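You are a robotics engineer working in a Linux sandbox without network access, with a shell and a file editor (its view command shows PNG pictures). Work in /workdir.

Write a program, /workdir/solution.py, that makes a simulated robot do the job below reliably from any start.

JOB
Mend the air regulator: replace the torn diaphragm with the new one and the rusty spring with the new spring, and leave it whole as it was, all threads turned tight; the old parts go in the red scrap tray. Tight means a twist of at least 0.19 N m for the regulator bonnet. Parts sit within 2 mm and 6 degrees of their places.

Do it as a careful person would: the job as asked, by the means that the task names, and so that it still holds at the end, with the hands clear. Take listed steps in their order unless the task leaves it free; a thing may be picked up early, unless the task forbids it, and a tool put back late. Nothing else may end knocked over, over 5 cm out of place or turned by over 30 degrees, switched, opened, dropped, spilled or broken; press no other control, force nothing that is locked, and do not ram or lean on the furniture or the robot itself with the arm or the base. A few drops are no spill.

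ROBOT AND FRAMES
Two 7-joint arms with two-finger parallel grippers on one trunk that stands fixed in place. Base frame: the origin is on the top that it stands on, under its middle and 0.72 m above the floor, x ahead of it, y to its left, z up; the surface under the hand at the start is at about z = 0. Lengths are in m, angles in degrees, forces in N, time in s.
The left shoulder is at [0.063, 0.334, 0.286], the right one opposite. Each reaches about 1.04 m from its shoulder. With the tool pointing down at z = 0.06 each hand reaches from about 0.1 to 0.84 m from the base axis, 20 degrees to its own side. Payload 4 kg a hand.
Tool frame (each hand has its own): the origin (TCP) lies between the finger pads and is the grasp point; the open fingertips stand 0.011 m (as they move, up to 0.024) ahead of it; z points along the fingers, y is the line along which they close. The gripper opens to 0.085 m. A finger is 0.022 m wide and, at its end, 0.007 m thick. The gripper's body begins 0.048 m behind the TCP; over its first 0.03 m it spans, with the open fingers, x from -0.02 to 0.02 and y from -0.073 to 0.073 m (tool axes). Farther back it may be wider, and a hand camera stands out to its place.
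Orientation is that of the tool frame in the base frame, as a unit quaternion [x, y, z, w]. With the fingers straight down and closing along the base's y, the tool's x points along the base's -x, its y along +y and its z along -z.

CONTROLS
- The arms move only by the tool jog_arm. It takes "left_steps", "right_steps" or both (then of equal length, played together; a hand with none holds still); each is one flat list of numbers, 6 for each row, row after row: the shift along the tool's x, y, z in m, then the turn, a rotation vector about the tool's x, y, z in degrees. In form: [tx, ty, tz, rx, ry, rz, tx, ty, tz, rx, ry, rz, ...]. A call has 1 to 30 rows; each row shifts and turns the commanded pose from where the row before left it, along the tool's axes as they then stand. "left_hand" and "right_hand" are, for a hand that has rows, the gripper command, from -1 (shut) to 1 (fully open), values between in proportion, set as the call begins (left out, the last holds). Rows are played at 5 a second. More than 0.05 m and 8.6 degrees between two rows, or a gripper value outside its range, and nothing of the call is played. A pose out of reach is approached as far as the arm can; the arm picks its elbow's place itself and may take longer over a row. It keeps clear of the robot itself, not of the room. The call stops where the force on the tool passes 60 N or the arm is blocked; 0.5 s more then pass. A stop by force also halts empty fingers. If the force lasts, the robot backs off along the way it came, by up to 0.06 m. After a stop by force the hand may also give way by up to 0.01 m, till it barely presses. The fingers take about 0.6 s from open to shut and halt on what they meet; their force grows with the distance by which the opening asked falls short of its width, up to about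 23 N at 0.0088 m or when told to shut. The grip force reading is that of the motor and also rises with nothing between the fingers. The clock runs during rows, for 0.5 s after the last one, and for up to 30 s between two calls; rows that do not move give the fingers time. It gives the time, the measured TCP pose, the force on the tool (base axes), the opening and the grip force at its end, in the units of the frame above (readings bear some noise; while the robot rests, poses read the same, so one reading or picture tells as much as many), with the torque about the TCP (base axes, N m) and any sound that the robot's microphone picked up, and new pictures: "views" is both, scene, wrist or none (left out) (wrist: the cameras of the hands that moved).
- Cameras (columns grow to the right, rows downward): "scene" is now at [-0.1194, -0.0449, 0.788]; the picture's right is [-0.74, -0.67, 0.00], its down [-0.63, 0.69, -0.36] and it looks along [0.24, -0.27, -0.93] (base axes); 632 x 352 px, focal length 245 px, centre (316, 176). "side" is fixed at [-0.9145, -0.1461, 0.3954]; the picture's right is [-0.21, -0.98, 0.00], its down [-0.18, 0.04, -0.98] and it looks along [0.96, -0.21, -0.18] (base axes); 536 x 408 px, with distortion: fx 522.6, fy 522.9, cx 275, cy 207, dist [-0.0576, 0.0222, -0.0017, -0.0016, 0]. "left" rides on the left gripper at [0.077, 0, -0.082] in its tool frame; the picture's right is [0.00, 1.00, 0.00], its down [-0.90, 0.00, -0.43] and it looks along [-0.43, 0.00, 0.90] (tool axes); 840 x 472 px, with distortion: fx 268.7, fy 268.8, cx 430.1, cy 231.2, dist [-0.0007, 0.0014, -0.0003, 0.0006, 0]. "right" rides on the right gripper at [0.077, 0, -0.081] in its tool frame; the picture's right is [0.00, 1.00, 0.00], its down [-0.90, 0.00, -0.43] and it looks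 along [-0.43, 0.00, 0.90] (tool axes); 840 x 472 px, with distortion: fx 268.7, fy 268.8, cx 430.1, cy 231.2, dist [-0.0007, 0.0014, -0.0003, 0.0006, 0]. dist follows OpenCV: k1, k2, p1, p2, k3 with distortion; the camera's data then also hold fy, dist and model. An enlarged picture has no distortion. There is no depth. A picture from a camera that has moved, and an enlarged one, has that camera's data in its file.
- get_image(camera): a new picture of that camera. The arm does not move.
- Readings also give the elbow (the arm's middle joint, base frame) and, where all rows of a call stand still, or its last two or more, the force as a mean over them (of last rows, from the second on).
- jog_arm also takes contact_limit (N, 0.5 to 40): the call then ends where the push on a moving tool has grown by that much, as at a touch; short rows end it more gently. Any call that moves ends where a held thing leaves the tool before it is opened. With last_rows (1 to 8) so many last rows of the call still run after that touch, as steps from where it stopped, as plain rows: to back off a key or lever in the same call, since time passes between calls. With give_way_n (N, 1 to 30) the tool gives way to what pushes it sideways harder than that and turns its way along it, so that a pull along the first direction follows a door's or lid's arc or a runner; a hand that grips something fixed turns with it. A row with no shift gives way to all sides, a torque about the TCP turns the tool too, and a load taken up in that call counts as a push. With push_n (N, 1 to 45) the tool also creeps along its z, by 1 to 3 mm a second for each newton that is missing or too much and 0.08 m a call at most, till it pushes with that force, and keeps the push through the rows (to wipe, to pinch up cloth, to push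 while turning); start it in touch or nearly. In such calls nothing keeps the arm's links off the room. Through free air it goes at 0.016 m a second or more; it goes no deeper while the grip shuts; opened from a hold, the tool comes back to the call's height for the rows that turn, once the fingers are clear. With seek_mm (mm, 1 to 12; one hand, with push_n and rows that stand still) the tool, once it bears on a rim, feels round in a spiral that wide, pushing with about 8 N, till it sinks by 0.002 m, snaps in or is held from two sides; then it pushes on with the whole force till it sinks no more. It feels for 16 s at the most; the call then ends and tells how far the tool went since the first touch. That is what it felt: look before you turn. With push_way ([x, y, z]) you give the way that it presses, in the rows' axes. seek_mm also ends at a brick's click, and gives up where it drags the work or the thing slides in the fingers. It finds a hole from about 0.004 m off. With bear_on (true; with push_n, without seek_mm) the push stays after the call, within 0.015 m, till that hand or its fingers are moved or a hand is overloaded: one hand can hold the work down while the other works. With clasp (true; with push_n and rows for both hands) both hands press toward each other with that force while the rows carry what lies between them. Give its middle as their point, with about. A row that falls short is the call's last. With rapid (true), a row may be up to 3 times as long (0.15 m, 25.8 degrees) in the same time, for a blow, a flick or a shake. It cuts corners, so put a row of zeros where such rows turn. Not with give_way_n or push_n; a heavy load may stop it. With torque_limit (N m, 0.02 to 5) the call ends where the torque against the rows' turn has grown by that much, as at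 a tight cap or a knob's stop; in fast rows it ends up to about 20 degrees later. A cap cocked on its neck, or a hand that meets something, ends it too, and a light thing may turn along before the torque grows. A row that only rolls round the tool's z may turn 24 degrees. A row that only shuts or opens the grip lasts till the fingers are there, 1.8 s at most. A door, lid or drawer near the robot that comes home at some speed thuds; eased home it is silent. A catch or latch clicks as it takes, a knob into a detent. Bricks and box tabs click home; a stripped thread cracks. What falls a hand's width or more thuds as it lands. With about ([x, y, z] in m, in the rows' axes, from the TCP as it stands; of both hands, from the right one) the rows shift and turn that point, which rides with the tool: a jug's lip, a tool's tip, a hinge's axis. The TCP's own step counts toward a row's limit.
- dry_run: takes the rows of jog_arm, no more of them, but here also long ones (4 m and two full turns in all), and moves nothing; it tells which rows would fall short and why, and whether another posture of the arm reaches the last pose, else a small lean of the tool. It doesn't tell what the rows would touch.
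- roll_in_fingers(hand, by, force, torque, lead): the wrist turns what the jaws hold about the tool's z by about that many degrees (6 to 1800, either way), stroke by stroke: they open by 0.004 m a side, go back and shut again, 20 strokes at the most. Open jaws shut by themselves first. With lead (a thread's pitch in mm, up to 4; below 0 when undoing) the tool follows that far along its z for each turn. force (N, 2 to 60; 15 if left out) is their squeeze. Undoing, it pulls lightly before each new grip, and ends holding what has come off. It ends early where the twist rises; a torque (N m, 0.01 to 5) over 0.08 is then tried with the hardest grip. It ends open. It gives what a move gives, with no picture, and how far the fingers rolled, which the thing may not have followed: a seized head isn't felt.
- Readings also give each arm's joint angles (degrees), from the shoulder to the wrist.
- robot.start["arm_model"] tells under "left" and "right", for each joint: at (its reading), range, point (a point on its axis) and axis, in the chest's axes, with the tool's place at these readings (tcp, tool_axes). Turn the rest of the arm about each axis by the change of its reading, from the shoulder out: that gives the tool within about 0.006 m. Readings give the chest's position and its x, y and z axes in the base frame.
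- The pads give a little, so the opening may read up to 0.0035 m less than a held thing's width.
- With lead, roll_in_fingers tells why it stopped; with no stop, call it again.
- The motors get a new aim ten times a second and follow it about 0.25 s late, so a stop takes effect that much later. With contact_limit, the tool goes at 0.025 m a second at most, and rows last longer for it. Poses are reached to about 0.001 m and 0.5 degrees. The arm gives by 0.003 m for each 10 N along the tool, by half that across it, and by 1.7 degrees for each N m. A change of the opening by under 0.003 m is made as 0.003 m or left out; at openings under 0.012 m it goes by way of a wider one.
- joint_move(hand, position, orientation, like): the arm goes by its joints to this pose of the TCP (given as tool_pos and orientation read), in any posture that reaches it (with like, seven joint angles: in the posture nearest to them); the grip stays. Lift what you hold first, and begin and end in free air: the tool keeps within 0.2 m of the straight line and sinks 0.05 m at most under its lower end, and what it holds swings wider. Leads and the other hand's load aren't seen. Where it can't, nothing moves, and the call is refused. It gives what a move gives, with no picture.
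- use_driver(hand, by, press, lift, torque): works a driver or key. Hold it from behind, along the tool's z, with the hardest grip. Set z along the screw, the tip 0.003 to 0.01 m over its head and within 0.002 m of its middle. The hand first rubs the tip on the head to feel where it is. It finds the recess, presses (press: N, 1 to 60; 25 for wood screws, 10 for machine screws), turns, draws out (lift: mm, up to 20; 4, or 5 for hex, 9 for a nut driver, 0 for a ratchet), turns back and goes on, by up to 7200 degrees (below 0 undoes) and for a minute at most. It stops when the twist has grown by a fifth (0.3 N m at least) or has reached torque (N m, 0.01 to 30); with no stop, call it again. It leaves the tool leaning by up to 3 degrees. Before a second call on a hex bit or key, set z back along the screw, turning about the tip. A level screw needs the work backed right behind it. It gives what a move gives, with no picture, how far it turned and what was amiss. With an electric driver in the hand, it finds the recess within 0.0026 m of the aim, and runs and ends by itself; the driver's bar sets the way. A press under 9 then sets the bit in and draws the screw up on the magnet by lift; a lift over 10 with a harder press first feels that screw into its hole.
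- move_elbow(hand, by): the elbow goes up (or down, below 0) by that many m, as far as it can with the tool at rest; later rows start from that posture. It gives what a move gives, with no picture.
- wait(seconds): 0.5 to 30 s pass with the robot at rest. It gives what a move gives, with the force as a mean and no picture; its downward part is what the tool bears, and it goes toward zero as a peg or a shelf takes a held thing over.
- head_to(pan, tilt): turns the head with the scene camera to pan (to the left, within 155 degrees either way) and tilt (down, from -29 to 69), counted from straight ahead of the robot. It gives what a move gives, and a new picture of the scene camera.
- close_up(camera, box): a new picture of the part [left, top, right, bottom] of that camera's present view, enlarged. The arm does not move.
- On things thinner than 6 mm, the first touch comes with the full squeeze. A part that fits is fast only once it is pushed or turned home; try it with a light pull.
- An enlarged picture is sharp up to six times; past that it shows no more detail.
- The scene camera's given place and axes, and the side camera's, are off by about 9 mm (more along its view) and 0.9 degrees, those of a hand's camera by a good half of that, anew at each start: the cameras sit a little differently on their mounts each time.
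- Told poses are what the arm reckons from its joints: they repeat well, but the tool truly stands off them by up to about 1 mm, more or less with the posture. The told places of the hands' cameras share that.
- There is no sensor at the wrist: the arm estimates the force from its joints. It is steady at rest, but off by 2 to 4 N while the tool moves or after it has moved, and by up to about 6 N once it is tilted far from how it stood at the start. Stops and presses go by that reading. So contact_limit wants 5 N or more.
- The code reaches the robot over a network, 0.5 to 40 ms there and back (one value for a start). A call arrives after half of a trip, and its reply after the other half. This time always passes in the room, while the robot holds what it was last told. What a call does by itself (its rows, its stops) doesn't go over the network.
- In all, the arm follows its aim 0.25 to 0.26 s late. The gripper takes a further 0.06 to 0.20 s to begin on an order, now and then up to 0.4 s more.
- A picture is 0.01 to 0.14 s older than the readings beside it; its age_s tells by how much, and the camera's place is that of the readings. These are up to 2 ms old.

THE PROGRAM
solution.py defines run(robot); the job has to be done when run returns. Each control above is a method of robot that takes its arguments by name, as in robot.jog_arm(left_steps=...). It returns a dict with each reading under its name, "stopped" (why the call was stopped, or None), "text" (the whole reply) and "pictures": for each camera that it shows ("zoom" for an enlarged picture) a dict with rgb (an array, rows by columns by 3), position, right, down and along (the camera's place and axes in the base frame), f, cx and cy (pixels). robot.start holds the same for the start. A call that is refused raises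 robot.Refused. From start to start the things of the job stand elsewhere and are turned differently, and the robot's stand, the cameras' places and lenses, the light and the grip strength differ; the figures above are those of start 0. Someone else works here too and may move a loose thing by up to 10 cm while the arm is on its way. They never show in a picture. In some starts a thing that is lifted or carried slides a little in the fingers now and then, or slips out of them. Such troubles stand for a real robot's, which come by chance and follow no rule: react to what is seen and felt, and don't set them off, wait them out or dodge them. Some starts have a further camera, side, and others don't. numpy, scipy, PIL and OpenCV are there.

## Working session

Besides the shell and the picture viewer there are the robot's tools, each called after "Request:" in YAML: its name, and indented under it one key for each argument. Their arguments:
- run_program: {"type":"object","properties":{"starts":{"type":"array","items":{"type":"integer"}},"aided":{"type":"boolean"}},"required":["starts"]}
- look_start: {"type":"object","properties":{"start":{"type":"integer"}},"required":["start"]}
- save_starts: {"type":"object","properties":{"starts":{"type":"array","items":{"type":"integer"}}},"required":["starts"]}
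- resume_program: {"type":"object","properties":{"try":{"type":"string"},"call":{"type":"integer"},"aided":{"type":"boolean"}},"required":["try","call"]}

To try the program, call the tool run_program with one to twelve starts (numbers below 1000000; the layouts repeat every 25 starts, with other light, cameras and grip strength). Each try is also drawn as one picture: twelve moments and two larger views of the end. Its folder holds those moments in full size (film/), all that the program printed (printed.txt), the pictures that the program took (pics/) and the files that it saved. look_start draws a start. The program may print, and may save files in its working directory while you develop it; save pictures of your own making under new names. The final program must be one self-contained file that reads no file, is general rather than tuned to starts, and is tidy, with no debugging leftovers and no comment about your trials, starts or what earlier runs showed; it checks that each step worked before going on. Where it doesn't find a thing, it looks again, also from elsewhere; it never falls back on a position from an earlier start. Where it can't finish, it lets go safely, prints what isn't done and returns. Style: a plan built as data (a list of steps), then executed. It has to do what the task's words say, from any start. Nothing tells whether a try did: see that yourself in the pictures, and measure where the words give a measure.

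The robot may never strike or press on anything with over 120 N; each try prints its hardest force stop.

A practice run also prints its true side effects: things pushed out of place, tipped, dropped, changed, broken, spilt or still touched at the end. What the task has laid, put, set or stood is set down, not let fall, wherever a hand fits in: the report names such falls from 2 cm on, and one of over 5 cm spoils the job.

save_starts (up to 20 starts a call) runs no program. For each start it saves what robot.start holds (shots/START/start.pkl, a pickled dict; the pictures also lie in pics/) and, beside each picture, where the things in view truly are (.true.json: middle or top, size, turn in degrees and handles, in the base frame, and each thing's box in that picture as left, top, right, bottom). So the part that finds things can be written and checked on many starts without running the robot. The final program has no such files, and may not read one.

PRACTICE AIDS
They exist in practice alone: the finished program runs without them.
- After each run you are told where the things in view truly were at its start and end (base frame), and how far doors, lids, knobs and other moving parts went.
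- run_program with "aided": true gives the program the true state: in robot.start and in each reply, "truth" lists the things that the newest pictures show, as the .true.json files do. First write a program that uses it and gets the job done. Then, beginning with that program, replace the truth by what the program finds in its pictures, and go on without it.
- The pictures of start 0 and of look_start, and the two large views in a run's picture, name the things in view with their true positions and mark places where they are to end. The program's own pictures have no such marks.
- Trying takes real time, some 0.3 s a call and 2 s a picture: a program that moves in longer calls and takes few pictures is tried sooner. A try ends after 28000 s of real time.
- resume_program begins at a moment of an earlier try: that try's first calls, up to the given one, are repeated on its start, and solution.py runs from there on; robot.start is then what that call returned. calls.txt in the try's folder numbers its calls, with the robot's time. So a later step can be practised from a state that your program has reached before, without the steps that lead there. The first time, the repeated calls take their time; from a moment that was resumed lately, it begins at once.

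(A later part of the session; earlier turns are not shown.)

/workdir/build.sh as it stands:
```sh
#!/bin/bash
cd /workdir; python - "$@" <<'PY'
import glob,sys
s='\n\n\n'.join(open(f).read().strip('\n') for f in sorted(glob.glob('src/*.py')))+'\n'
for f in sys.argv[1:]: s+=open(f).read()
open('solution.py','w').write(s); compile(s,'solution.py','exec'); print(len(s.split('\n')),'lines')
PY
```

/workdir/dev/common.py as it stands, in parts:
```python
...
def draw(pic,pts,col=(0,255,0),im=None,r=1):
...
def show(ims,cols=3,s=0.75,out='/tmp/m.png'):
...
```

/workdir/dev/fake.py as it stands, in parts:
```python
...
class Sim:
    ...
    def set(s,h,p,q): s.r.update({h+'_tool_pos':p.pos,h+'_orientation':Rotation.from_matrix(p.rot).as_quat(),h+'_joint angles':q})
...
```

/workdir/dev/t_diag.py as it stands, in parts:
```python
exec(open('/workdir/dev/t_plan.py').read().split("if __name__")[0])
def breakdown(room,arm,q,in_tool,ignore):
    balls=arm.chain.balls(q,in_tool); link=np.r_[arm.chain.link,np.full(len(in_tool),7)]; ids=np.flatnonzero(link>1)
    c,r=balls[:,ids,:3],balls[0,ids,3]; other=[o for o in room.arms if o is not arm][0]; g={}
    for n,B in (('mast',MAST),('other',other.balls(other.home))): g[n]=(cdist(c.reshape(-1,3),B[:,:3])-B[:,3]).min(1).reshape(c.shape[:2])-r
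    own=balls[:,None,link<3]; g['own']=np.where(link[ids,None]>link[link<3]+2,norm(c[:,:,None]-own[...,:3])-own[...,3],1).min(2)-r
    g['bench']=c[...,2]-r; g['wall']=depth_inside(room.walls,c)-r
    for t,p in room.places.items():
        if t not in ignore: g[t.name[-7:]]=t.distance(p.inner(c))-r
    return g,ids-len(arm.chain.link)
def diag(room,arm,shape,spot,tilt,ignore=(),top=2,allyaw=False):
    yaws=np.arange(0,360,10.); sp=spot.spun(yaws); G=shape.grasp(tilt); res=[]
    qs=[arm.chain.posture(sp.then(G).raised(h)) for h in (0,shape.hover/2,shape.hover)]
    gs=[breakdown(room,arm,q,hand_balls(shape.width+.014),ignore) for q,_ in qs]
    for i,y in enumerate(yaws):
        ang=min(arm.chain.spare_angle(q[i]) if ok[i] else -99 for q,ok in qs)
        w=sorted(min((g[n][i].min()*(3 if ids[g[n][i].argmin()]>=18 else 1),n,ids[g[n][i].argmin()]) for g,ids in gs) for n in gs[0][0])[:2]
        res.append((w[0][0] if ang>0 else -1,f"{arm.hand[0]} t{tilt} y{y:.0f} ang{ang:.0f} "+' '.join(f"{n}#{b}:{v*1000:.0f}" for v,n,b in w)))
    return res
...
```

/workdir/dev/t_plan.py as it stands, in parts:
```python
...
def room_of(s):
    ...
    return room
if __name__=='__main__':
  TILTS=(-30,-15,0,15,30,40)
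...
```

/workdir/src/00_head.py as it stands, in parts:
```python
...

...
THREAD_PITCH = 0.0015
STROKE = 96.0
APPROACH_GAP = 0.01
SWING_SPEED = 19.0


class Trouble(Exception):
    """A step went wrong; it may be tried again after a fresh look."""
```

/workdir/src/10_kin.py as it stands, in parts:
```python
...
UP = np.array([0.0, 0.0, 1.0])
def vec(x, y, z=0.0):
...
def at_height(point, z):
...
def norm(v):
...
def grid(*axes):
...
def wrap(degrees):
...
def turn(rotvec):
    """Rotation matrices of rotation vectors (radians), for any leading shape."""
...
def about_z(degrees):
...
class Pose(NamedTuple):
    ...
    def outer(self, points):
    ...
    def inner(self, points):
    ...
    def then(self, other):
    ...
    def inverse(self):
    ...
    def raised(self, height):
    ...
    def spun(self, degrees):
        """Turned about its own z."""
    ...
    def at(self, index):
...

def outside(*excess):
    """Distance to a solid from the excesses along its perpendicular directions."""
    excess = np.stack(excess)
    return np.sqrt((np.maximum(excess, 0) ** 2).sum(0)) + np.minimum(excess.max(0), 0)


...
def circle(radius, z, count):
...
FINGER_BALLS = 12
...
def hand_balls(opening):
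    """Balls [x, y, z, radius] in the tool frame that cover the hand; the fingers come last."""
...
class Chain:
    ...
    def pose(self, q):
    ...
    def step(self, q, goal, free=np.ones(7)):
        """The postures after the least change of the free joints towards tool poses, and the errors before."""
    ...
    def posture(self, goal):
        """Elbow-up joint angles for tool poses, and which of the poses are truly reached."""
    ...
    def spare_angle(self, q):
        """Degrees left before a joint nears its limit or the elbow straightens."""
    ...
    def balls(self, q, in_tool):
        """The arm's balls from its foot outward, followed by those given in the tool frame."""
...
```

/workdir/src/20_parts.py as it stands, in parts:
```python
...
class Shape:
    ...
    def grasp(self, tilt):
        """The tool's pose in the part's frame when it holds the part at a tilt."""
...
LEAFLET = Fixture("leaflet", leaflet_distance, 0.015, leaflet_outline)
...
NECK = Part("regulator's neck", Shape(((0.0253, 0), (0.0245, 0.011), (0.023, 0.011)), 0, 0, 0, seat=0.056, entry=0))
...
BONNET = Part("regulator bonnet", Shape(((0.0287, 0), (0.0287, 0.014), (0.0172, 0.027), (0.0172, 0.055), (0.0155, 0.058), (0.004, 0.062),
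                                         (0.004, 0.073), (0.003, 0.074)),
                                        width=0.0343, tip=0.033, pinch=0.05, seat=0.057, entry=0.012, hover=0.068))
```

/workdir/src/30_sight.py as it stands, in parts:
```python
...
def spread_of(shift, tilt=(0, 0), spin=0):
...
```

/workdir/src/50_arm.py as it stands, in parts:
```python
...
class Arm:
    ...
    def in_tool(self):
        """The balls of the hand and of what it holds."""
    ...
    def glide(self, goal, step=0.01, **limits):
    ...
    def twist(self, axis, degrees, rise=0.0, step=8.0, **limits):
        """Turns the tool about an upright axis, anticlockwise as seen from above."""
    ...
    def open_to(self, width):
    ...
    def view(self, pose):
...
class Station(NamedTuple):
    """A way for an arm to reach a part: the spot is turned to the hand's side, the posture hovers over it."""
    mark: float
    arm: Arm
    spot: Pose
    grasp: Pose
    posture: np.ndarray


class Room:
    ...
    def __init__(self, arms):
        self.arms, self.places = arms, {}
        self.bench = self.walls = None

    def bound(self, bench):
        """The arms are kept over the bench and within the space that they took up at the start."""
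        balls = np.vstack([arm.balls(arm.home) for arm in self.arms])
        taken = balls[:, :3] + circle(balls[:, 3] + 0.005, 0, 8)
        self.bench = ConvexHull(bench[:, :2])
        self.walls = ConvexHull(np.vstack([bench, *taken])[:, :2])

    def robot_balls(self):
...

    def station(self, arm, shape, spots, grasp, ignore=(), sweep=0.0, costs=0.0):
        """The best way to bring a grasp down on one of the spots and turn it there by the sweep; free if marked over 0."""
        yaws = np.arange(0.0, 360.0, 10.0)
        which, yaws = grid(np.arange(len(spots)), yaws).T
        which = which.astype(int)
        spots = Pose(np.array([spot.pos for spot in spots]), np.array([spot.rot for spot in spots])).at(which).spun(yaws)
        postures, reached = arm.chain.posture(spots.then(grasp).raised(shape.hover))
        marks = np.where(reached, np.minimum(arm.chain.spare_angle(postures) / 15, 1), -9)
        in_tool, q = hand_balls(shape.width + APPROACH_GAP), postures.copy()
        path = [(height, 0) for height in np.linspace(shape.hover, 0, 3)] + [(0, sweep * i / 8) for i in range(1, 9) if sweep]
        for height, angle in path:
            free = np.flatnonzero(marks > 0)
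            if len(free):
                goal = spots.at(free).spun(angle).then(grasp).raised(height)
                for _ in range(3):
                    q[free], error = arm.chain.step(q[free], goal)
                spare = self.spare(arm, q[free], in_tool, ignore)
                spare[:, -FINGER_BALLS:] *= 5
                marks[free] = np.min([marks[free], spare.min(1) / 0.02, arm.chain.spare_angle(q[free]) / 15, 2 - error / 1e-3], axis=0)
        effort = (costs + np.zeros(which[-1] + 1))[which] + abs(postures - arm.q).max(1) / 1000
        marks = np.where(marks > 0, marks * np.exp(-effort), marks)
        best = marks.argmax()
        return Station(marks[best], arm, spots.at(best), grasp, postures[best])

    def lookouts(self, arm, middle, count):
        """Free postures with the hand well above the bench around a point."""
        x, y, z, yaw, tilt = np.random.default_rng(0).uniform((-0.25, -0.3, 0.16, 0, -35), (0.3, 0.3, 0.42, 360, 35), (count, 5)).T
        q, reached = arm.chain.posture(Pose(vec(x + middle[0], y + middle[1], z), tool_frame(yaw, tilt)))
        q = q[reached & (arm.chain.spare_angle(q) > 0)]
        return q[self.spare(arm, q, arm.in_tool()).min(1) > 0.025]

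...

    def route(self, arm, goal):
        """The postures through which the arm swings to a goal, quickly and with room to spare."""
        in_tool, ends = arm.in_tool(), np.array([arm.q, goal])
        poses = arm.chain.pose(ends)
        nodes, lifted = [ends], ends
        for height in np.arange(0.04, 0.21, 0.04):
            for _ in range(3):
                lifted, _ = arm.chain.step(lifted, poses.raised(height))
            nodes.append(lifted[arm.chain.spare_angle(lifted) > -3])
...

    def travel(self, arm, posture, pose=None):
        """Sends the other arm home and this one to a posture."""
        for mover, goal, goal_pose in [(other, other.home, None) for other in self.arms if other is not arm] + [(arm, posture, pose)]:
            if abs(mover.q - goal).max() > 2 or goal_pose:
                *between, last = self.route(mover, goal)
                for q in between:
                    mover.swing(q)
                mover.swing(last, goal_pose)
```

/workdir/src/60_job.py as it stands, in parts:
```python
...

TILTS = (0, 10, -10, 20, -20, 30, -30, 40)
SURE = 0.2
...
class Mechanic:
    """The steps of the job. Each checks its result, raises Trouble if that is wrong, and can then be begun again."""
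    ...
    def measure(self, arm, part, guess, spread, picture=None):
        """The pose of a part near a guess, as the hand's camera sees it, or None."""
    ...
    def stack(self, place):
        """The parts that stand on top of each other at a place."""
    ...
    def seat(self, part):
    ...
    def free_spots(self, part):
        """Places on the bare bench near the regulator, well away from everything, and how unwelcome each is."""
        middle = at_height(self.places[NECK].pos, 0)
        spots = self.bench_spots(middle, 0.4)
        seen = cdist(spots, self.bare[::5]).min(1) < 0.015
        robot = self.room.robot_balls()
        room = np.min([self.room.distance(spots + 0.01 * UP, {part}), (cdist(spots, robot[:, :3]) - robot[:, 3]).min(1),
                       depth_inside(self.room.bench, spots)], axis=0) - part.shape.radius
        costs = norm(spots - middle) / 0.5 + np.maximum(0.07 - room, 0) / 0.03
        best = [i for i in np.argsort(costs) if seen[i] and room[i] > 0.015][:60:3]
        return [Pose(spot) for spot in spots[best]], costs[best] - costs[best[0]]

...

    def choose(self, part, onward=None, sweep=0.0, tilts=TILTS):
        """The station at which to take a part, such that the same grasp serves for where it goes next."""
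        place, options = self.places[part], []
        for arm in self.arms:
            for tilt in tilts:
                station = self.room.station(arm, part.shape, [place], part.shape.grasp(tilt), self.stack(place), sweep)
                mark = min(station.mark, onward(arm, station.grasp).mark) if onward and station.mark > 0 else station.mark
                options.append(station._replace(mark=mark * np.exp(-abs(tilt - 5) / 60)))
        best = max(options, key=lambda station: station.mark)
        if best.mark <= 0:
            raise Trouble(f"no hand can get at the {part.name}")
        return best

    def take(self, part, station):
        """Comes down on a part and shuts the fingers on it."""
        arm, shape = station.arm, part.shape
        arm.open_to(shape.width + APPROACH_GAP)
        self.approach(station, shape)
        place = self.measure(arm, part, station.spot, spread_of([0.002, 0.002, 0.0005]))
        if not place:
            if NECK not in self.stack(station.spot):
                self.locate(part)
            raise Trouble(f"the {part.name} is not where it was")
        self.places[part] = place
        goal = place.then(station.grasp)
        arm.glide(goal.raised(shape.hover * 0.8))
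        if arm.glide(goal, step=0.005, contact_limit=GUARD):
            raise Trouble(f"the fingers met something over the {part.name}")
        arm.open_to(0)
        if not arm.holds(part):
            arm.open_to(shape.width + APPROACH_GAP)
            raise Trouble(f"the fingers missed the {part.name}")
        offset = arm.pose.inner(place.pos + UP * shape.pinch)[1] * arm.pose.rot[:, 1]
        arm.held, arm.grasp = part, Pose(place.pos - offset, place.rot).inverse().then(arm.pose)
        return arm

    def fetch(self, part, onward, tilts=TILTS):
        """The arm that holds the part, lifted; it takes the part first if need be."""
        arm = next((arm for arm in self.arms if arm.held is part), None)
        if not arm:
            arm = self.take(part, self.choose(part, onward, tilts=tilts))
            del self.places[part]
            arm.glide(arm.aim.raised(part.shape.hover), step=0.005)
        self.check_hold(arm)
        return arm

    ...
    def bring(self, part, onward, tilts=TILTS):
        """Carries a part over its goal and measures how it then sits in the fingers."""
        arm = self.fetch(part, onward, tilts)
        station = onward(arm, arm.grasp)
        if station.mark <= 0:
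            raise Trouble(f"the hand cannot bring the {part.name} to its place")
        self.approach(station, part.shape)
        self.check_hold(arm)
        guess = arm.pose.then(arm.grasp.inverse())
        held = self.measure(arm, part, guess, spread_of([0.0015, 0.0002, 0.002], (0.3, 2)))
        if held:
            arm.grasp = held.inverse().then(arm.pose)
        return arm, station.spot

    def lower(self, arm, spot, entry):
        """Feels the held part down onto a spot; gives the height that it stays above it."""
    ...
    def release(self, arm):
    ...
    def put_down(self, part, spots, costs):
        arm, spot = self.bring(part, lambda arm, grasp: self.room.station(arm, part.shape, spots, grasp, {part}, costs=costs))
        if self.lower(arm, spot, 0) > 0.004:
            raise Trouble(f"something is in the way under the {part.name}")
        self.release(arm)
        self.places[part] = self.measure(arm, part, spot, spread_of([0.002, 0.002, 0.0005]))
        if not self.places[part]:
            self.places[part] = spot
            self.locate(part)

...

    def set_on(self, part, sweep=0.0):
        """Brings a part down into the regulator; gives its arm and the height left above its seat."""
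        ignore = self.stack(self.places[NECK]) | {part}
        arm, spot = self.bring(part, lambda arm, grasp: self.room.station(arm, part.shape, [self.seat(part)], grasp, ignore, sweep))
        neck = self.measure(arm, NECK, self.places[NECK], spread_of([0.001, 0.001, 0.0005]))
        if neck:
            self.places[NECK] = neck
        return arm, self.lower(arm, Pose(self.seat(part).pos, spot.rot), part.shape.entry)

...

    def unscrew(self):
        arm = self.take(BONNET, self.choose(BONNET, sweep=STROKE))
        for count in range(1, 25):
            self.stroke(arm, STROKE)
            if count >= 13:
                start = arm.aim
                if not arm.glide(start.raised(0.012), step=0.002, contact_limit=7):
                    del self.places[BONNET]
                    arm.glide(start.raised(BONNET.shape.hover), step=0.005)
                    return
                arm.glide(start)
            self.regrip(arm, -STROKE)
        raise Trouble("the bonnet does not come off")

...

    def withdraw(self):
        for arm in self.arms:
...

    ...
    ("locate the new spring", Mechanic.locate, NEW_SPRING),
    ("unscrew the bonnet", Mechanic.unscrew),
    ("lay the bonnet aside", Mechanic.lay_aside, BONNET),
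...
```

```bash
cd /workdir && cat > /tmp/a.py <<'EOF'
exec(open('/workdir/dev/t_diag.py').read().split("if __name__")[0].replace("""exec(open('/workdir/dev/t_plan.py').read().split(\"""","")if 0 else "exec(open('/workdir/dev/t_plan.py').read().split('if __name__')[0])")
src=open('dev/t_diag.py').read(); exec(src[src.index('def breakdown'):src.index('def diag')])
for s in range(25):
    room=room_of(s); o=[]
    for arm in room.arms:
        g,ids=breakdown(room,arm,arm.home[None],hand_balls(.05),()); w=sorted((g[n].min(),n,ids[g[n].argmin()]) for n in g if n!='wall')[0]
        o.append(f"{arm.hand} {w[1]}#{w[2]} {w[0]*1000:.0f} ang {arm.chain.spare_angle(arm.home):.0f} q={arm.home.round()} n={len(room.lookouts(arm,room.axis.pos,1000))}")
    print(s,*o)
EOF
python /tmp/a.py; wc -l src/*
```

```text
0 left leaflet#27 29 ang 11 q=[ 40.  48.  -0.  31.   0. 101. 140.] n=207 right own#9 220 ang 21 q=[  -6.   18.   33.   83.  -10.   82. -142.] n=60
1 left own#9 213 ang 18 q=[ 25.  37. -15.  50.   9.  94. 144.] n=322 right own#3 133 ang 14 q=[109. -31.  63.  97.  27.  98. 134.] n=375
2 left leaflet#24 117 ang 8 q=[ 41.  33.  -2.  43.   1. 104. 138.] n=176 right own#3 180 ang 10 q=[  40.    8.   65.   94.   -8.   82. -153.] n=123
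3 left leaflet#10 182 ang 24 q=[ -17.   19.   25.   81.   -8.   82. -139.] n=174 right leaflet#21 169 ang 26 q=[ 53.  26.   3.  68.  -1.  86. 130.] n=187
4 left own#9 199 ang 23 q=[ 16.   9. -24.  85.   4.  87. 140.] n=322 right own#3 201 ang 16 q=[-39.  28. -73.  84.  27.  87. 147.] n=367
5 left leaflet#24 82 ang 18 q=[ 35.  30. -10.  56.   5.  94. 137.] n=196 right own#3 112 ang 9 q=[ 99. -33.  53.  97.  27. 103. 136.] n=309
6 left leaflet#24 105 ang 8 q=[ 45.  37.   3.  39.  -2. 104. 136.] n=171 right own#9 198 ang 19 q=[  27.   14.   62.   87.  -12.   87. -144.] n=83
7 left own#7 214 ang 23 q=[  -1.   20.   44.   77.  -14.   89. -136.] n=300 right other#-5 220 ang 33 q=[ 50.  26.   0.  77.  -0.  77. 130.] n=230
8 left own#9 193 ang 11 q=[ 28.  26. -16.  54.   7. 101. 140.] n=323 right own#3 140 ang 14 q=[110. -29.  65.  94.  26.  98. 136.] n=342
9 left own#9 206 ang 16 q=[ 47.  37.   3.  46.  -2.  96. 135.] n=236 right own#9 207 ang 20 q=[  17.   16.   55.   84.  -14.   86. -142.] n=399
10 left leaflet#27 100 ang 13 q=[ 41.  31.  -0.  50.   0.  99. 139.] n=248 right own#3 164 ang 10 q=[ -26.   -0.    1.   95.    0.   85. -153.] n=149
11 left own#9 216 ang 19 q=[ 30.  41. -11.  46.   7.  93. 142.] n=304 right own#3 193 ang 13 q=[   2.    7.   31.   90.   -4.   84. -150.] n=482
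12 left own#-4 228 ang 26 q=[ 44.  38.  -4.  57.   3.  86. 132.] n=266 right own#9 199 ang 23 q=[ -15.    9.   25.   84.   -4.   88. -140.] n=339
13 left leaflet#18 105 ang 7 q=[ 45.  38.  -1.  37.   0. 105. 134.] n=178 right own#9 194 ang 18 q=[  26.   13.   62.   80.  -12.   93. -145.] n=80
14 left leaflet#24 30 ang 21 q=[ 46.  38.  -1.  50.   1.  91. 132.] n=190 right own#9 213 ang 23 q=[   8.   16.   47.   88.  -12.   81. -140.] n=120
15 left leaflet#27 78 ang 16 q=[ 42.  34.  -2.  50.   1.  96. 136.] n=255 right own#9 191 ang 18 q=[  -6.    5.   28.   93.   -3.   82. -145.] n=150
16 left own#3 196 ang 14 q=[  13.   10.   45.   86.   -7.   87. -149.] n=286 right mast#-13 227 ang 26 q=[ 50.  25.   0.  69.   0.  86. 130.] n=223
17 left leaflet#-22 23 ang 21 q=[ 56.  27.   6.  63.  -3.  91. 130.] n=27 right own#9 194 ang 17 q=[   2.    7.   35.   96.   -4.   78. -146.] n=31
18 left own#9 198 ang 13 q=[ 34.  45. -10.  36.   7.  99. 140.] n=237 right own#9 197 ang 16 q=[  26.   15.   61.   80.  -13.   93. -147.] n=459
19 left own#9 214 ang 19 q=[ 23.  37. -18.  51.  10.  93. 143.] n=335 right own#3 149 ang 16 q=[114. -28.  70.  94.  26.  96. 136.] n=384
20 left other#11 166 ang 19 q=[ 31.  26. -10.  61.   4.  93. 140.] n=318 right own#3 155 ang 22 q=[122. -31.  74.  99.  30.  90. 130.] n=347
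21 left own#9 201 ang 14 q=[ 32.  42.  -9.  40.   6.  98. 142.] n=191 right own#3 182 ang 24 q=[  49.   21.   92.   92.  -21.   88. -136.] n=369
22 left own#9 198 ang 23 q=[ 16.   9. -24.  83.   4.  89. 140.] n=361 right own#3 194 ang 21 q=[-43.  33. -83.  85.  33.  91. 141.] n=343
23 left leaflet#18 126 ang 2 q=[ 46.  39.   5.  31.  -3. 110. 136.] n=215 right own#-4 230 ang 30 q=[ -23.   22.   27.   78.  -10.   82. -131.] n=112
24 left leaflet#24 28 ang 14 q=[ 37.  46.  -4.  37.   3.  98. 141.] n=255 right own#9 192 ang 20 q=[ -10.    7.   27.   82.   -3.   92. -143.] n=141
   32 src/00_head.py
  249 src/10_kin.py
  130 src/20_parts.py
  189 src/30_sight.py
   66 src/40_survey.py
  234 src/50_arm.py
  360 src/60_job.py
 1260 total
```

```bash
cd /workdir && cat > /tmp/a.py <<'EOF'
exec(open('/workdir/dev/t_plan.py').read().split("if __name__")[0])
ims=[]
for s in (0,3,1,17):
    room=room_of(s); pic=room.pic; im=view(pic,0.7)
    (c,(L,W),a)=cv2.minAreaRect(room.bench.points[room.bench.vertices].astype(np.float32)); P=Pose(vec(*c),about_z(a)); print(s,c,L,W,a)
    for g,col in ((0,(255,0,0)),(0.1,(0,255,0)),(0.2,(255,255,0))):
        cs=vec(np.array([-1,1,1,-1])*(L/2+g),np.array([-1,-1,1,1])*(W/2+g),-0.72)
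        draw(pic,P.outer(np.linspace(cs,np.roll(cs,1,0),40).reshape(-1,3)),col,im)
    for arm in room.arms:
        b=arm.balls(arm.home); l=P.inner(b[:,:3]); print('   beyond the bench',(l[:,0]+b[:,3]-L/2).max().round(2),(-l[:,0]+b[:,3]-L/2).max().round(2),(l[:,1]+b[:,3]-W/2).max().round(2),(-l[:,1]+b[:,3]-W/2).max().round(2))
    ims.append(im)
show(ims,2,1.3)
EOF
python /tmp/a.py
```

```text
0 (0.19993004202842712, -0.08266556262969971) 0.6941090822219849 1.1880220174789429 46.74317169189453
   beyond the bench -0.04 -0.49 -0.14 -0.29
   beyond the bench -0.45 -0.0 -0.59 -0.05
3 (0.27836620807647705, 0.19184240698814392) 1.1902544498443604 0.7020781636238098 89.2588119506836
   beyond the bench -0.13 -0.67 -0.06 -0.14
   beyond the bench -0.64 -0.01 -0.06 -0.19
1 (0.025461405515670776, -0.10605120658874512) 0.5387924909591675 1.2042075395584106 0.017188992351293564
   beyond the bench 0.31 -0.23 -0.09 -0.66
   beyond the bench 0.12 -0.23 -0.71 -0.12
17 (0.13155557215213776, -0.0071288347244262695) 0.7111529111862183 1.2179244756698608 46.37855911254883
   beyond the bench -0.09 -0.39 -0.26 -0.33
   beyond the bench -0.48 -0.01 -0.71 -0.03
```

View /tmp/m.png

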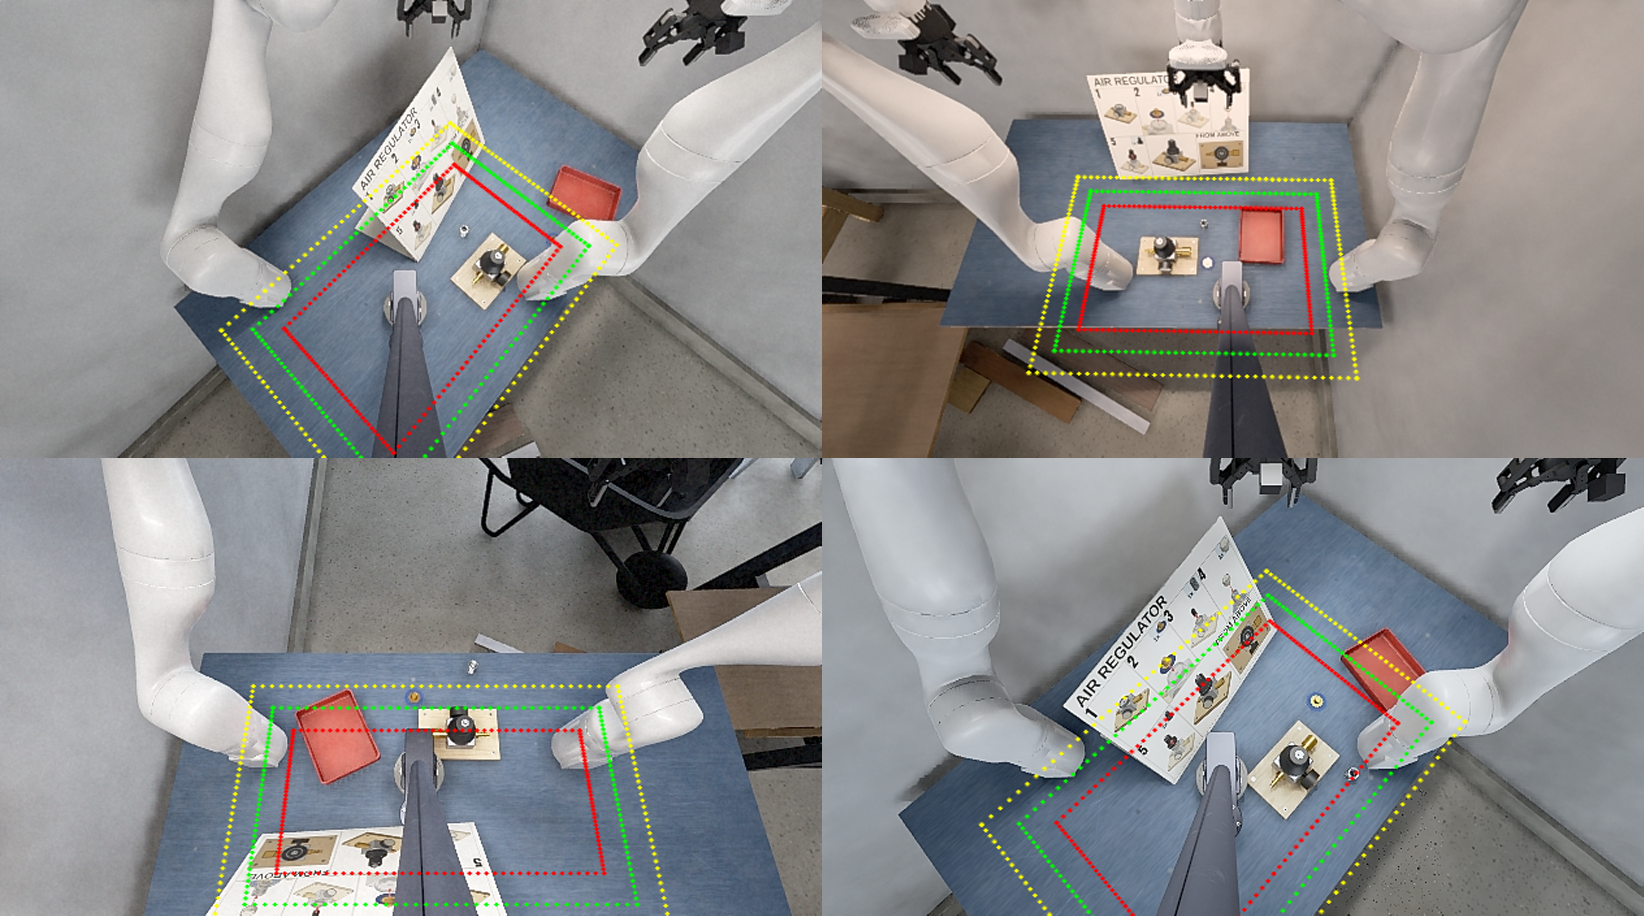

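```bash
cd /workdir && python - <<'EOF'
s=open('src/50_arm.py').read()
s=s.replace('''        balls = np.vstack([arm.balls(arm.home) for arm in self.arms])
        taken = balls[:, :3] + circle(balls[:, 3] + 0.005, 0, 8)
        self.bench = ConvexHull(bench[:, :2])
        self.walls = ConvexHull(np.vstack([bench, *taken])[:, :2])
''','''        self.bench = ConvexHull(bench[:, :2])
        self.walls = ConvexHull(np.vstack([bench, *self.known_free])[:, :2])
''').replace('''        self.bench = self.walls = None
''','''        self.bench = self.walls = None
        balls = np.vstack([arm.balls(arm.q) for arm in arms])
        self.known_free = balls[:, :3] + circle(balls[:, 3] + 0.04, 0, 8)
''')
a=s.index('    def route(self'); b=s.index('    def travel(')
s=s[:a]+'''    def choose_homes(self):
        """Gives each arm a posture to wait in, far from where the other one has to reach."""
        for arm, other in (self.arms, self.arms[::-1]):
            goals = np.array([at_height(pose.pos, 0) for thing, pose in self.places.items() if thing is not LEAFLET])
            work = np.vstack([*np.linspace(goals, goals + 0.45 * UP, 6), *np.linspace(goals + 0.45 * UP, other.chain.shoulder, 6)])
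            postures = np.vstack([arm.home, self.lookouts(arm, arm.chain.shoulder + vec(0.25, 0), 1500)])
            centres = arm.balls(postures)[:, np.count_nonzero(arm.chain.link < 2):, :3]
            gaps = cdist(centres.reshape(-1, 3), work).min(1).reshape(len(postures), -1)
            crowding = np.exp(-gaps / 0.08).sum(1) + np.exp(-self.spare(arm, postures, arm.in_tool()).min(1) / 0.04) * 5
            arm.home = postures[(crowding + abs(postures - arm.q).max(1) / 300).argmin()]

    def toll(self, arm, start, end, least):
        """What a swing costs beyond its time: much if it is barred, a little where it passes close to things."""
        q = np.linspace(start, end, int(abs(end - start)[:6].max() + abs(end - start)[6] / 4) + 2)
        if self.spare(arm, q[::8], arm.in_tool()).min() < least:
            return BARRED
        spare, tool = self.spare(arm, q, arm.in_tool()).min(1), arm.chain.pose(q).pos
        strays = norm(tool - np.linspace(tool[0], tool[-1], len(q))).max() > 0.15 or tool[:, 2].min() < tool[[0, -1], 2].min() - 0.035
        return BARRED if strays or spare.min() < least else 30 * np.maximum(0.025 - spare, 0).sum()

    def route(self, arm, goal):
        """The postures through which the arm swings to a goal, quickly and with room to spare."""
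        ends = lifted = np.array([arm.q, goal])
        poses = arm.chain.pose(ends)
        near = [*(ends + np.random.default_rng(0).normal(size=(40, 1, 7)) * [8, 8, 5, 10, 15, 15, 25])]
        for height in np.arange(0.04, 0.21, 0.04):
            for _ in range(3):
                lifted, _ = arm.chain.step(lifted, poses.raised(height))
            near.append(lifted)
        near = np.vstack(near)
        near = near[(arm.chain.spare_angle(near) > -3) & (self.spare(arm, near, arm.in_tool()).min(1) > 0.005)]
        nodes = np.vstack([ends, near, self.lookouts(arm, poses.pos.mean(0), 500)])
        least = min(self.spare(arm, ends, arm.in_tool()).min() - 0.001, 0.002)
        costs, checked, best = cdist(nodes, nodes, "chebyshev") / SWING_SPEED + 1.5, {}, (BARRED, None)
        for count in range(2000):
            lengths, before = dijkstra(costs, indices=0, return_predecessors=True)
            if lengths[1] >= best[0] * (1 - count / 400 * (best[0] < BARRED)):
                break
            path = [1]
            while path[0]:
                path.insert(0, before[path[0]])
            legs = list(zip(path, path[1:]))
            for leg in set(legs) - checked.keys():
                checked[leg] = self.toll(arm, *nodes[[*leg]], least)
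                costs[leg] += checked[leg]
            best = min(best, (sum(costs[leg] for leg in legs), nodes[path[1:]]), key=lambda route: route[0])
        if best[0] >= BARRED:
            raise Trouble(f"the {arm.hand} arm has no free way")
        return best[1]

'''+s[b:]
s=s.replace('(0.3, 0.3, 0.42, 360, 35)','(0.3, 0.3, 0.45, 360, 35)')
open('src/50_arm.py','w').write(s)
s=open('src/00_head.py').read().replace('SWING_SPEED = 19.0','SWING_SPEED = 19.0\nBARRED = 1000.0'); open('src/00_head.py','w').write(s)
s=open('src/60_job.py').read()
s=s.replace('''    def unscrew(self):
''','''    def make_room(self):
        self.room.choose_homes()

    def unscrew(self):
''').replace('''    ("unscrew the bonnet"''','''    ("choose where the idle arm waits", Mechanic.make_room),
    ("unscrew the bonnet"''')
open('src/60_job.py','w').write(s)
EOF
(python dev/fake.py 0 2 4 6 8 10 12 14 16 18 20 22 24 > /tmp/f0 2>&1 & OMP_NUM_THREADS=1 python dev/fake.py 1 3 5 7 9 11 13 15 17 19 21 23 > /tmp/f1 2>&1; wait); cat /tmp/f0 /tmp/f1
```

```text
   TROUBLE take the hands away the left arm has no free way
0 l20:0.40 l10:0.86 l30:0.57 r40:0.32 l-30:0.51 l10:0.88 l10:0.76 l40:0.30 sim 425s swings 33 cpu 21
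2 l20:0.40 l10:0.58 l20:0.65 l-30:0.37 l10:0.83 l10:0.88 l10:0.59 l40:0.30 sim 423s swings 32 cpu 9
4 l10:0.82 l-0:0.90 r10:0.73 r10:0.56 l10:0.85 l-0:0.90 l-0:0.89 l-0:0.75 sim 409s swings 31 cpu 10
   TROUBLE take the hands away the left arm has no free way
6 l20:0.40 l10:0.72 l20:0.60 l-30:0.38 l20:0.69 l10:0.84 l10:0.80 l40:0.37 sim 437s swings 40 cpu 27
8 l10:0.82 l-0:0.90 r10:0.71 r10:0.58 l-0:0.86 l10:0.89 l-0:0.90 l10:0.86 sim 403s swings 32 cpu 10
10 l20:0.39 l10:0.89 l30:0.61 l40:0.38 l10:0.83 l10:0.89 l10:0.90 l-30:0.30 sim 395s swings 28 cpu 8
   TROUBLE lay the bonnet aside the hand cannot bring the regulator bonnet to its place
12 l-0:0.88 sim 105s swings 2 cpu 1
14 l20:0.41 l20:0.52 l20:0.60 l-30:0.36 l20:0.72 l10:0.88 l20:0.69 l40:0.37 sim 432s swings 39 cpu 15
16 r-0:0.87 r10:0.69 r20:0.64 l20:0.42 r10:0.87 r10:0.79 r10:0.86 r-0:0.85 sim 439s swings 39 cpu 15
   TROUBLE lay the bonnet aside the hand cannot bring the regulator bonnet to its place
18 l20:0.63 sim 117s swings 3 cpu 1
20 l10:0.82 l10:0.79 r10:0.71 r10:0.56 l-0:0.85 r20:0.59 l10:0.68 l10:0.86 sim 443s swings 36 cpu 10
22 l10:0.79 l10:0.89 r10:0.83 r-0:0.57 r10:0.86 l10:0.83 l10:0.84 l10:0.88 sim 399s swings 27 cpu 9
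24 l20:0.40 l10:0.88 l20:0.75 l30:0.35 l30:0.62 l10:0.90 l10:0.89 l-30:0.35 sim 381s swings 27 cpu 7
1 l10:0.82 l10:0.76 r10:0.71 r10:0.56 l-0:0.82 l-0:0.90 l10:0.79 l10:0.86 sim 421s swings 31 cpu 9
3 r10:0.71 r10:0.88 r10:0.87 r10:0.69 r20:0.67 r10:0.90 r10:0.91 r10:0.88 sim 383s swings 24 cpu 9
5 l20:0.34 l10:0.71 l20:0.70 l-30:0.37 l20:0.68 l10:0.90 l10:0.81 l40:0.30 sim 441s swings 41 cpu 19
7 r-0:0.86 r-0:0.89 r-20:0.59 r30:0.42 r10:0.85 r-0:0.91 r-0:0.91 r10:0.89 sim 380s swings 27 cpu 8
9 l-20:0.63 l10:0.87 l20:0.70 r30:0.43 l10:0.89 l10:0.39 l10:0.89 l10:0.65 sim 395s swings 30 cpu 8
11 l10:0.78 l-0:0.87 l20:0.72 l30:0.51 l-0:0.88 l-0:0.91 l-0:0.91 l10:0.87 sim 381s swings 29 cpu 8
13 l20:0.41 l10:0.71 l10:0.82 l-20:0.39 l10:0.84 l10:0.83 l10:0.75 l-30:0.30 sim 437s swings 34 cpu 9
15 l20:0.40 l10:0.89 l10:0.86 l20:0.63 l20:0.74 l10:0.90 l10:0.90 l-30:0.29 sim 384s swings 26 cpu 7
17 l10:0.33 r20:0.52 r30:0.62 r30:0.42 r40:0.52 r40:0.25 r20:0.66 l10:0.22 sim 427s swings 34 cpu 17
19 l10:0.82 l20:0.75 r10:0.71 r10:0.57 l-0:0.82 l10:0.89 l-10:0.74 l10:0.87 sim 418s swings 34 cpu 9
   TROUBLE lay the bonnet aside the hand cannot bring the regulator bonnet to its place
21 l-0:0.87 sim 111s swings 3 cpu 1
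23 l20:0.41 l10:0.88 l30:0.62 r30:0.30 l10:0.86 l10:0.88 l10:0.76 l-30:0.30 sim 435s swings 32 cpu 7
```

```bash
cd /workdir && python - <<'EOF'
s=open('src/10_kin.py').read()
s=s.replace('''def outside(''','''def yaw_of(pose):
    """The yaw of a tool frame."""
    return np.degrees(np.arctan2(pose.rot[0, 1], -pose.rot[1, 1]))


def outside(''')
open('src/10_kin.py','w').write(s)
s=open('src/50_arm.py').read()
s=s.replace('''    """A way for an arm to reach a part: the spot is turned to the hand's side, the posture hovers over it."""''',
'''    """A way for an arm to reach a part. The spot is turned to the hand's side, the posture hovers over it,
    and down there the hand is free to turn by the sweep."""''').replace('''    posture: np.ndarray
''','''    posture: np.ndarray
    sweep: float
''')
a=s.index('    def station('); b=s.index('    def lookouts(')
s=s[:a]+'''    def station(self, arm, shape, spots, grasp, ignore, turning=False, costs=(0.0,)):
        """The best way to bring a grasp down on one of the spots; it is free if its mark is above zero."""
        which, yaws, sweeps = grid(np.arange(len(spots)), np.arange(0, 360, 10), (STROKE, -STROKE) if turning else [0]).T
        spots = Pose(*map(np.array, zip(*spots))).at(which).spun(yaws)
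        postures, reached = arm.chain.posture(spots.then(grasp).raised(shape.hover))
        marks = np.where(reached, np.minimum(arm.chain.spare_angle(postures) / 15, 1), -9)
        in_tool, q = hand_balls(shape.width + APPROACH_GAP), postures.copy()
        for height, turned in [(shape.hover, 0), (shape.hover / 2, 0), (0, 0)] + [(0, i / 8) for i in range(1, 9) if turning]:
            free = np.flatnonzero(marks > 0)
            if len(free):
                goal = spots.at(free).spun(turned * sweeps[free]).then(grasp).raised(height)
                for _ in range(3):
                    q[free], error = arm.chain.step(q[free], goal)
                spare = self.spare(arm, q[free], in_tool, ignore)
                spare[:, -FINGER_BALLS:] *= 5
                marks[free] = np.min([marks[free], spare.min(1) / 0.02, arm.chain.spare_angle(q[free]) / 15, 2 - error / 1e-3], axis=0)
        marks = np.where(marks > 0, marks * np.exp(-np.take(costs, which) - abs(postures - arm.q).max(1) / 1000), marks)
        best = marks.argmax()
        return Station(marks[best], arm, spots.at(best), grasp, postures[best], sweeps[best])

'''+s[b:]
open('src/50_arm.py','w').write(s)
s=open('src/00_head.py').read().replace('STROKE = 96.0','STROKE = 96'); open('src/00_head.py','w').write(s)
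s=open('src/60_job.py').read()
a=s.index('    def choose('); b=s.index('    def take(')
s=s[:a]+'''    def choose(self, part, onward=None, turning=False):
        """The station at which to take a part, such that the same grasp serves for where it goes next."""
        place, best, best_mark = self.places[part], None, 0
        options = [(self.room.station(arm, part.shape, [place], part.shape.grasp(tilt), self.stack(place), turning), liking)
                   for arm in self.arms for tilt, liking in TILTS.items()]
        for station, liking in sorted(options, key=lambda option: -option[0].mark * option[1]):
            if station.mark * liking > best_mark:
                mark = min(station.mark, onward(station.arm, station.grasp).mark if onward else 1) * liking
                if mark > best_mark:
                    best, best_mark = station._replace(mark=mark), mark
        if not best:
            raise Trouble(f"no hand can get at the {part.name}")
        return best

'''+s[b:]
s=s.replace('TILTS = (0, 10, -10, 20, -20, 30, -30, 40)','TILTS = {0: 1.0, 10: 0.95, 20: 0.85, 30: 0.7, 40: 0.5, -10: 0.7, -20: 0.5, -30: 0.35}')
s=s.replace(', tilts=TILTS','').replace(', tilts=tilts','').replace('self.fetch(part, onward, tilts)','self.fetch(part, onward)')
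s=s.replace("[:60:3]","[:240:5]").replace('costs[best] - costs[best[0]]','(costs[best] - costs[best[0]]) / 2')
s=s.replace('return arm, station.spot\n','return station\n')
s=s.replace('''        arm, spot = self.bring(part, lambda arm, grasp: self.room.station(arm, part.shape, spots, grasp, {part}, costs=costs))
''','''        _, arm, spot, *_ = self.bring(part, lambda arm, grasp: self.room.station(arm, part.shape, spots, grasp, {part}, costs=costs))
''')
a=s.index('    def set_on('); b=s.index('    def withdraw(')
s=s[:a]+'''    def set_on(self, part, turning=False):
        """Brings a part down into the regulator; gives the station and the height left above its seat."""
        ignore = self.stack(self.places[NECK]) | {part}
        station = self.bring(part, lambda arm, grasp: self.room.station(arm, part.shape, [self.seat(part)], grasp, ignore, turning))
        neck = self.measure(station.arm, NECK, self.places[NECK], spread_of([0.001, 0.001, 0.0005]))
        if neck:
            self.places[NECK] = neck
        return station, self.lower(station.arm, Pose(self.seat(part).pos, station.spot.rot), part.shape.entry)

    def fit(self, part):
        station, left = self.set_on(part)
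        if left > 0.002:
            raise Trouble(f"the {part.name} does not go home")
        self.release(station.arm)
        pose = self.measure(station.arm, part, self.seat(part), spread_of([0.001, 0.001, 0.001], (1.5, 1.5)))

    def turn_to(self, station, angle, lead=0.0, **limits):
        """Turns the hand about the bonnet to an angle within the station's sweep, rising by the lead for a full turn."""
        arm = station.arm
        degrees = angle - wrap(yaw_of(arm.aim) - yaw_of(station.spot.then(station.grasp)))
        return abs(degrees) > 3 and arm.twist(arm.aim.then(arm.grasp.inverse()).pos, degrees, degrees / 360 * lead, **limits)

    def stroke(self, station, sense, **limits):
        """Takes a new grip on the bonnet and turns it along its thread, outward for a sense of 1, inward for -1."""
        start, end = sorted((0, station.sweep))[::sense]
        station.arm.open_to(BONNET.shape.width + APPROACH_GAP)
        self.turn_to(station, start)
        station.arm.open_to(0)
        return self.turn_to(station, end, THREAD_PITCH, **limits)

    def make_room(self):
        self.room.choose_homes()

    def unscrew(self):
        station = self.choose(BONNET, turning=True)
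        arm = self.take(BONNET, station)
        for count in range(1, 25):
            self.stroke(station, 1)
            if count >= 13:
                start = arm.aim
                if not arm.glide(start.raised(0.012), step=0.002, contact_limit=7):
                    del self.places[BONNET]
                    self.turn_to(station, 0)
                    arm.glide(arm.aim.raised(BONNET.shape.hover - 0.012), step=0.005)
                    return
                arm.glide(start)
        raise Trouble("the bonnet does not come off")

    def screw_on(self):
        station, left = self.set_on(BONNET, turning=True)
        for count in range(24):
            if self.stroke(station, -1, torque_limit=0.3):
                break
        station.arm.open_to(BONNET.shape.width + APPROACH_GAP)
        self.turn_to(station, 0)
        self.release(station.arm)

'''+s[b:]
open('src/60_job.py','w').write(s)
EOF
export OMP_NUM_THREADS=1; (python dev/fake.py 0 6 12 18 2 10 > /tmp/f0 2>&1 & python dev/fake.py 21 17 5 9 3 23 > /tmp/f1 2>&1; wait); cat /tmp/f0 /tmp/f1; ./build.sh dev/logger.py
```

```text
0 l20:0.44 l10:0.92 l30:0.61 r30:0.31 l10:0.41 l10:0.94 l10:0.93 l20:0.52 sim 432s swings 32 cpu 8
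6 l20:0.44 l10:0.76 l20:0.70 l30:0.51 l20:0.80 l10:0.87 l10:0.91 l20:0.53 sim 407s swings 31 cpu 7
12 l-0:0.95 r20:0.62 r30:0.57 r20:0.56 r20:0.55 l-0:0.95 r20:0.68 l-0:0.95 sim 447s swings 36 cpu 11
18 l20:0.69 l10:0.90 l30:0.52 r30:0.46 l-0:0.93 l20:0.75 l10:0.91 l20:0.83 sim 447s swings 36 cpu 16
2 l20:0.44 l20:0.69 l20:0.73 l30:0.36 l10:0.90 l10:0.91 l20:0.77 l20:0.54 sim 435s swings 33 cpu 8
10 l20:0.43 l10:0.92 l30:0.64 l40:0.34 l10:0.86 l10:0.92 l10:0.93 l20:0.51 sim 401s swings 27 cpu 7
21 l-0:0.94 l10:0.69 r30:0.61 r20:0.56 l-0:0.82 l-0:0.98 l10:0.78 l-0:0.97 sim 434s swings 32 cpu 8
17 l-0:0.34 r20:0.67 r30:0.65 r30:0.45 r30:0.52 r40:0.22 r20:0.72 l10:0.34 sim 425s swings 32 cpu 13
5 l20:0.38 l10:0.81 l20:0.79 l30:0.40 l20:0.81 l10:0.93 l10:0.92 l20:0.45 sim 406s swings 31 cpu 8
9 l20:0.68 l-0:0.93 l20:0.74 r30:0.46 l-0:0.95 l10:0.40 l-0:0.97 l20:0.80 sim 419s swings 31 cpu 7
3 r-0:0.84 r-0:0.98 r10:0.89 r20:0.63 r20:0.74 r-0:0.97 r-0:0.98 r-0:0.98 sim 386s swings 24 cpu 7
23 l20:0.45 l10:0.91 l30:0.66 r30:0.31 l10:0.89 l10:0.91 l10:0.78 l20:0.53 sim 442s swings 32 cpu 8
1350 lines
```

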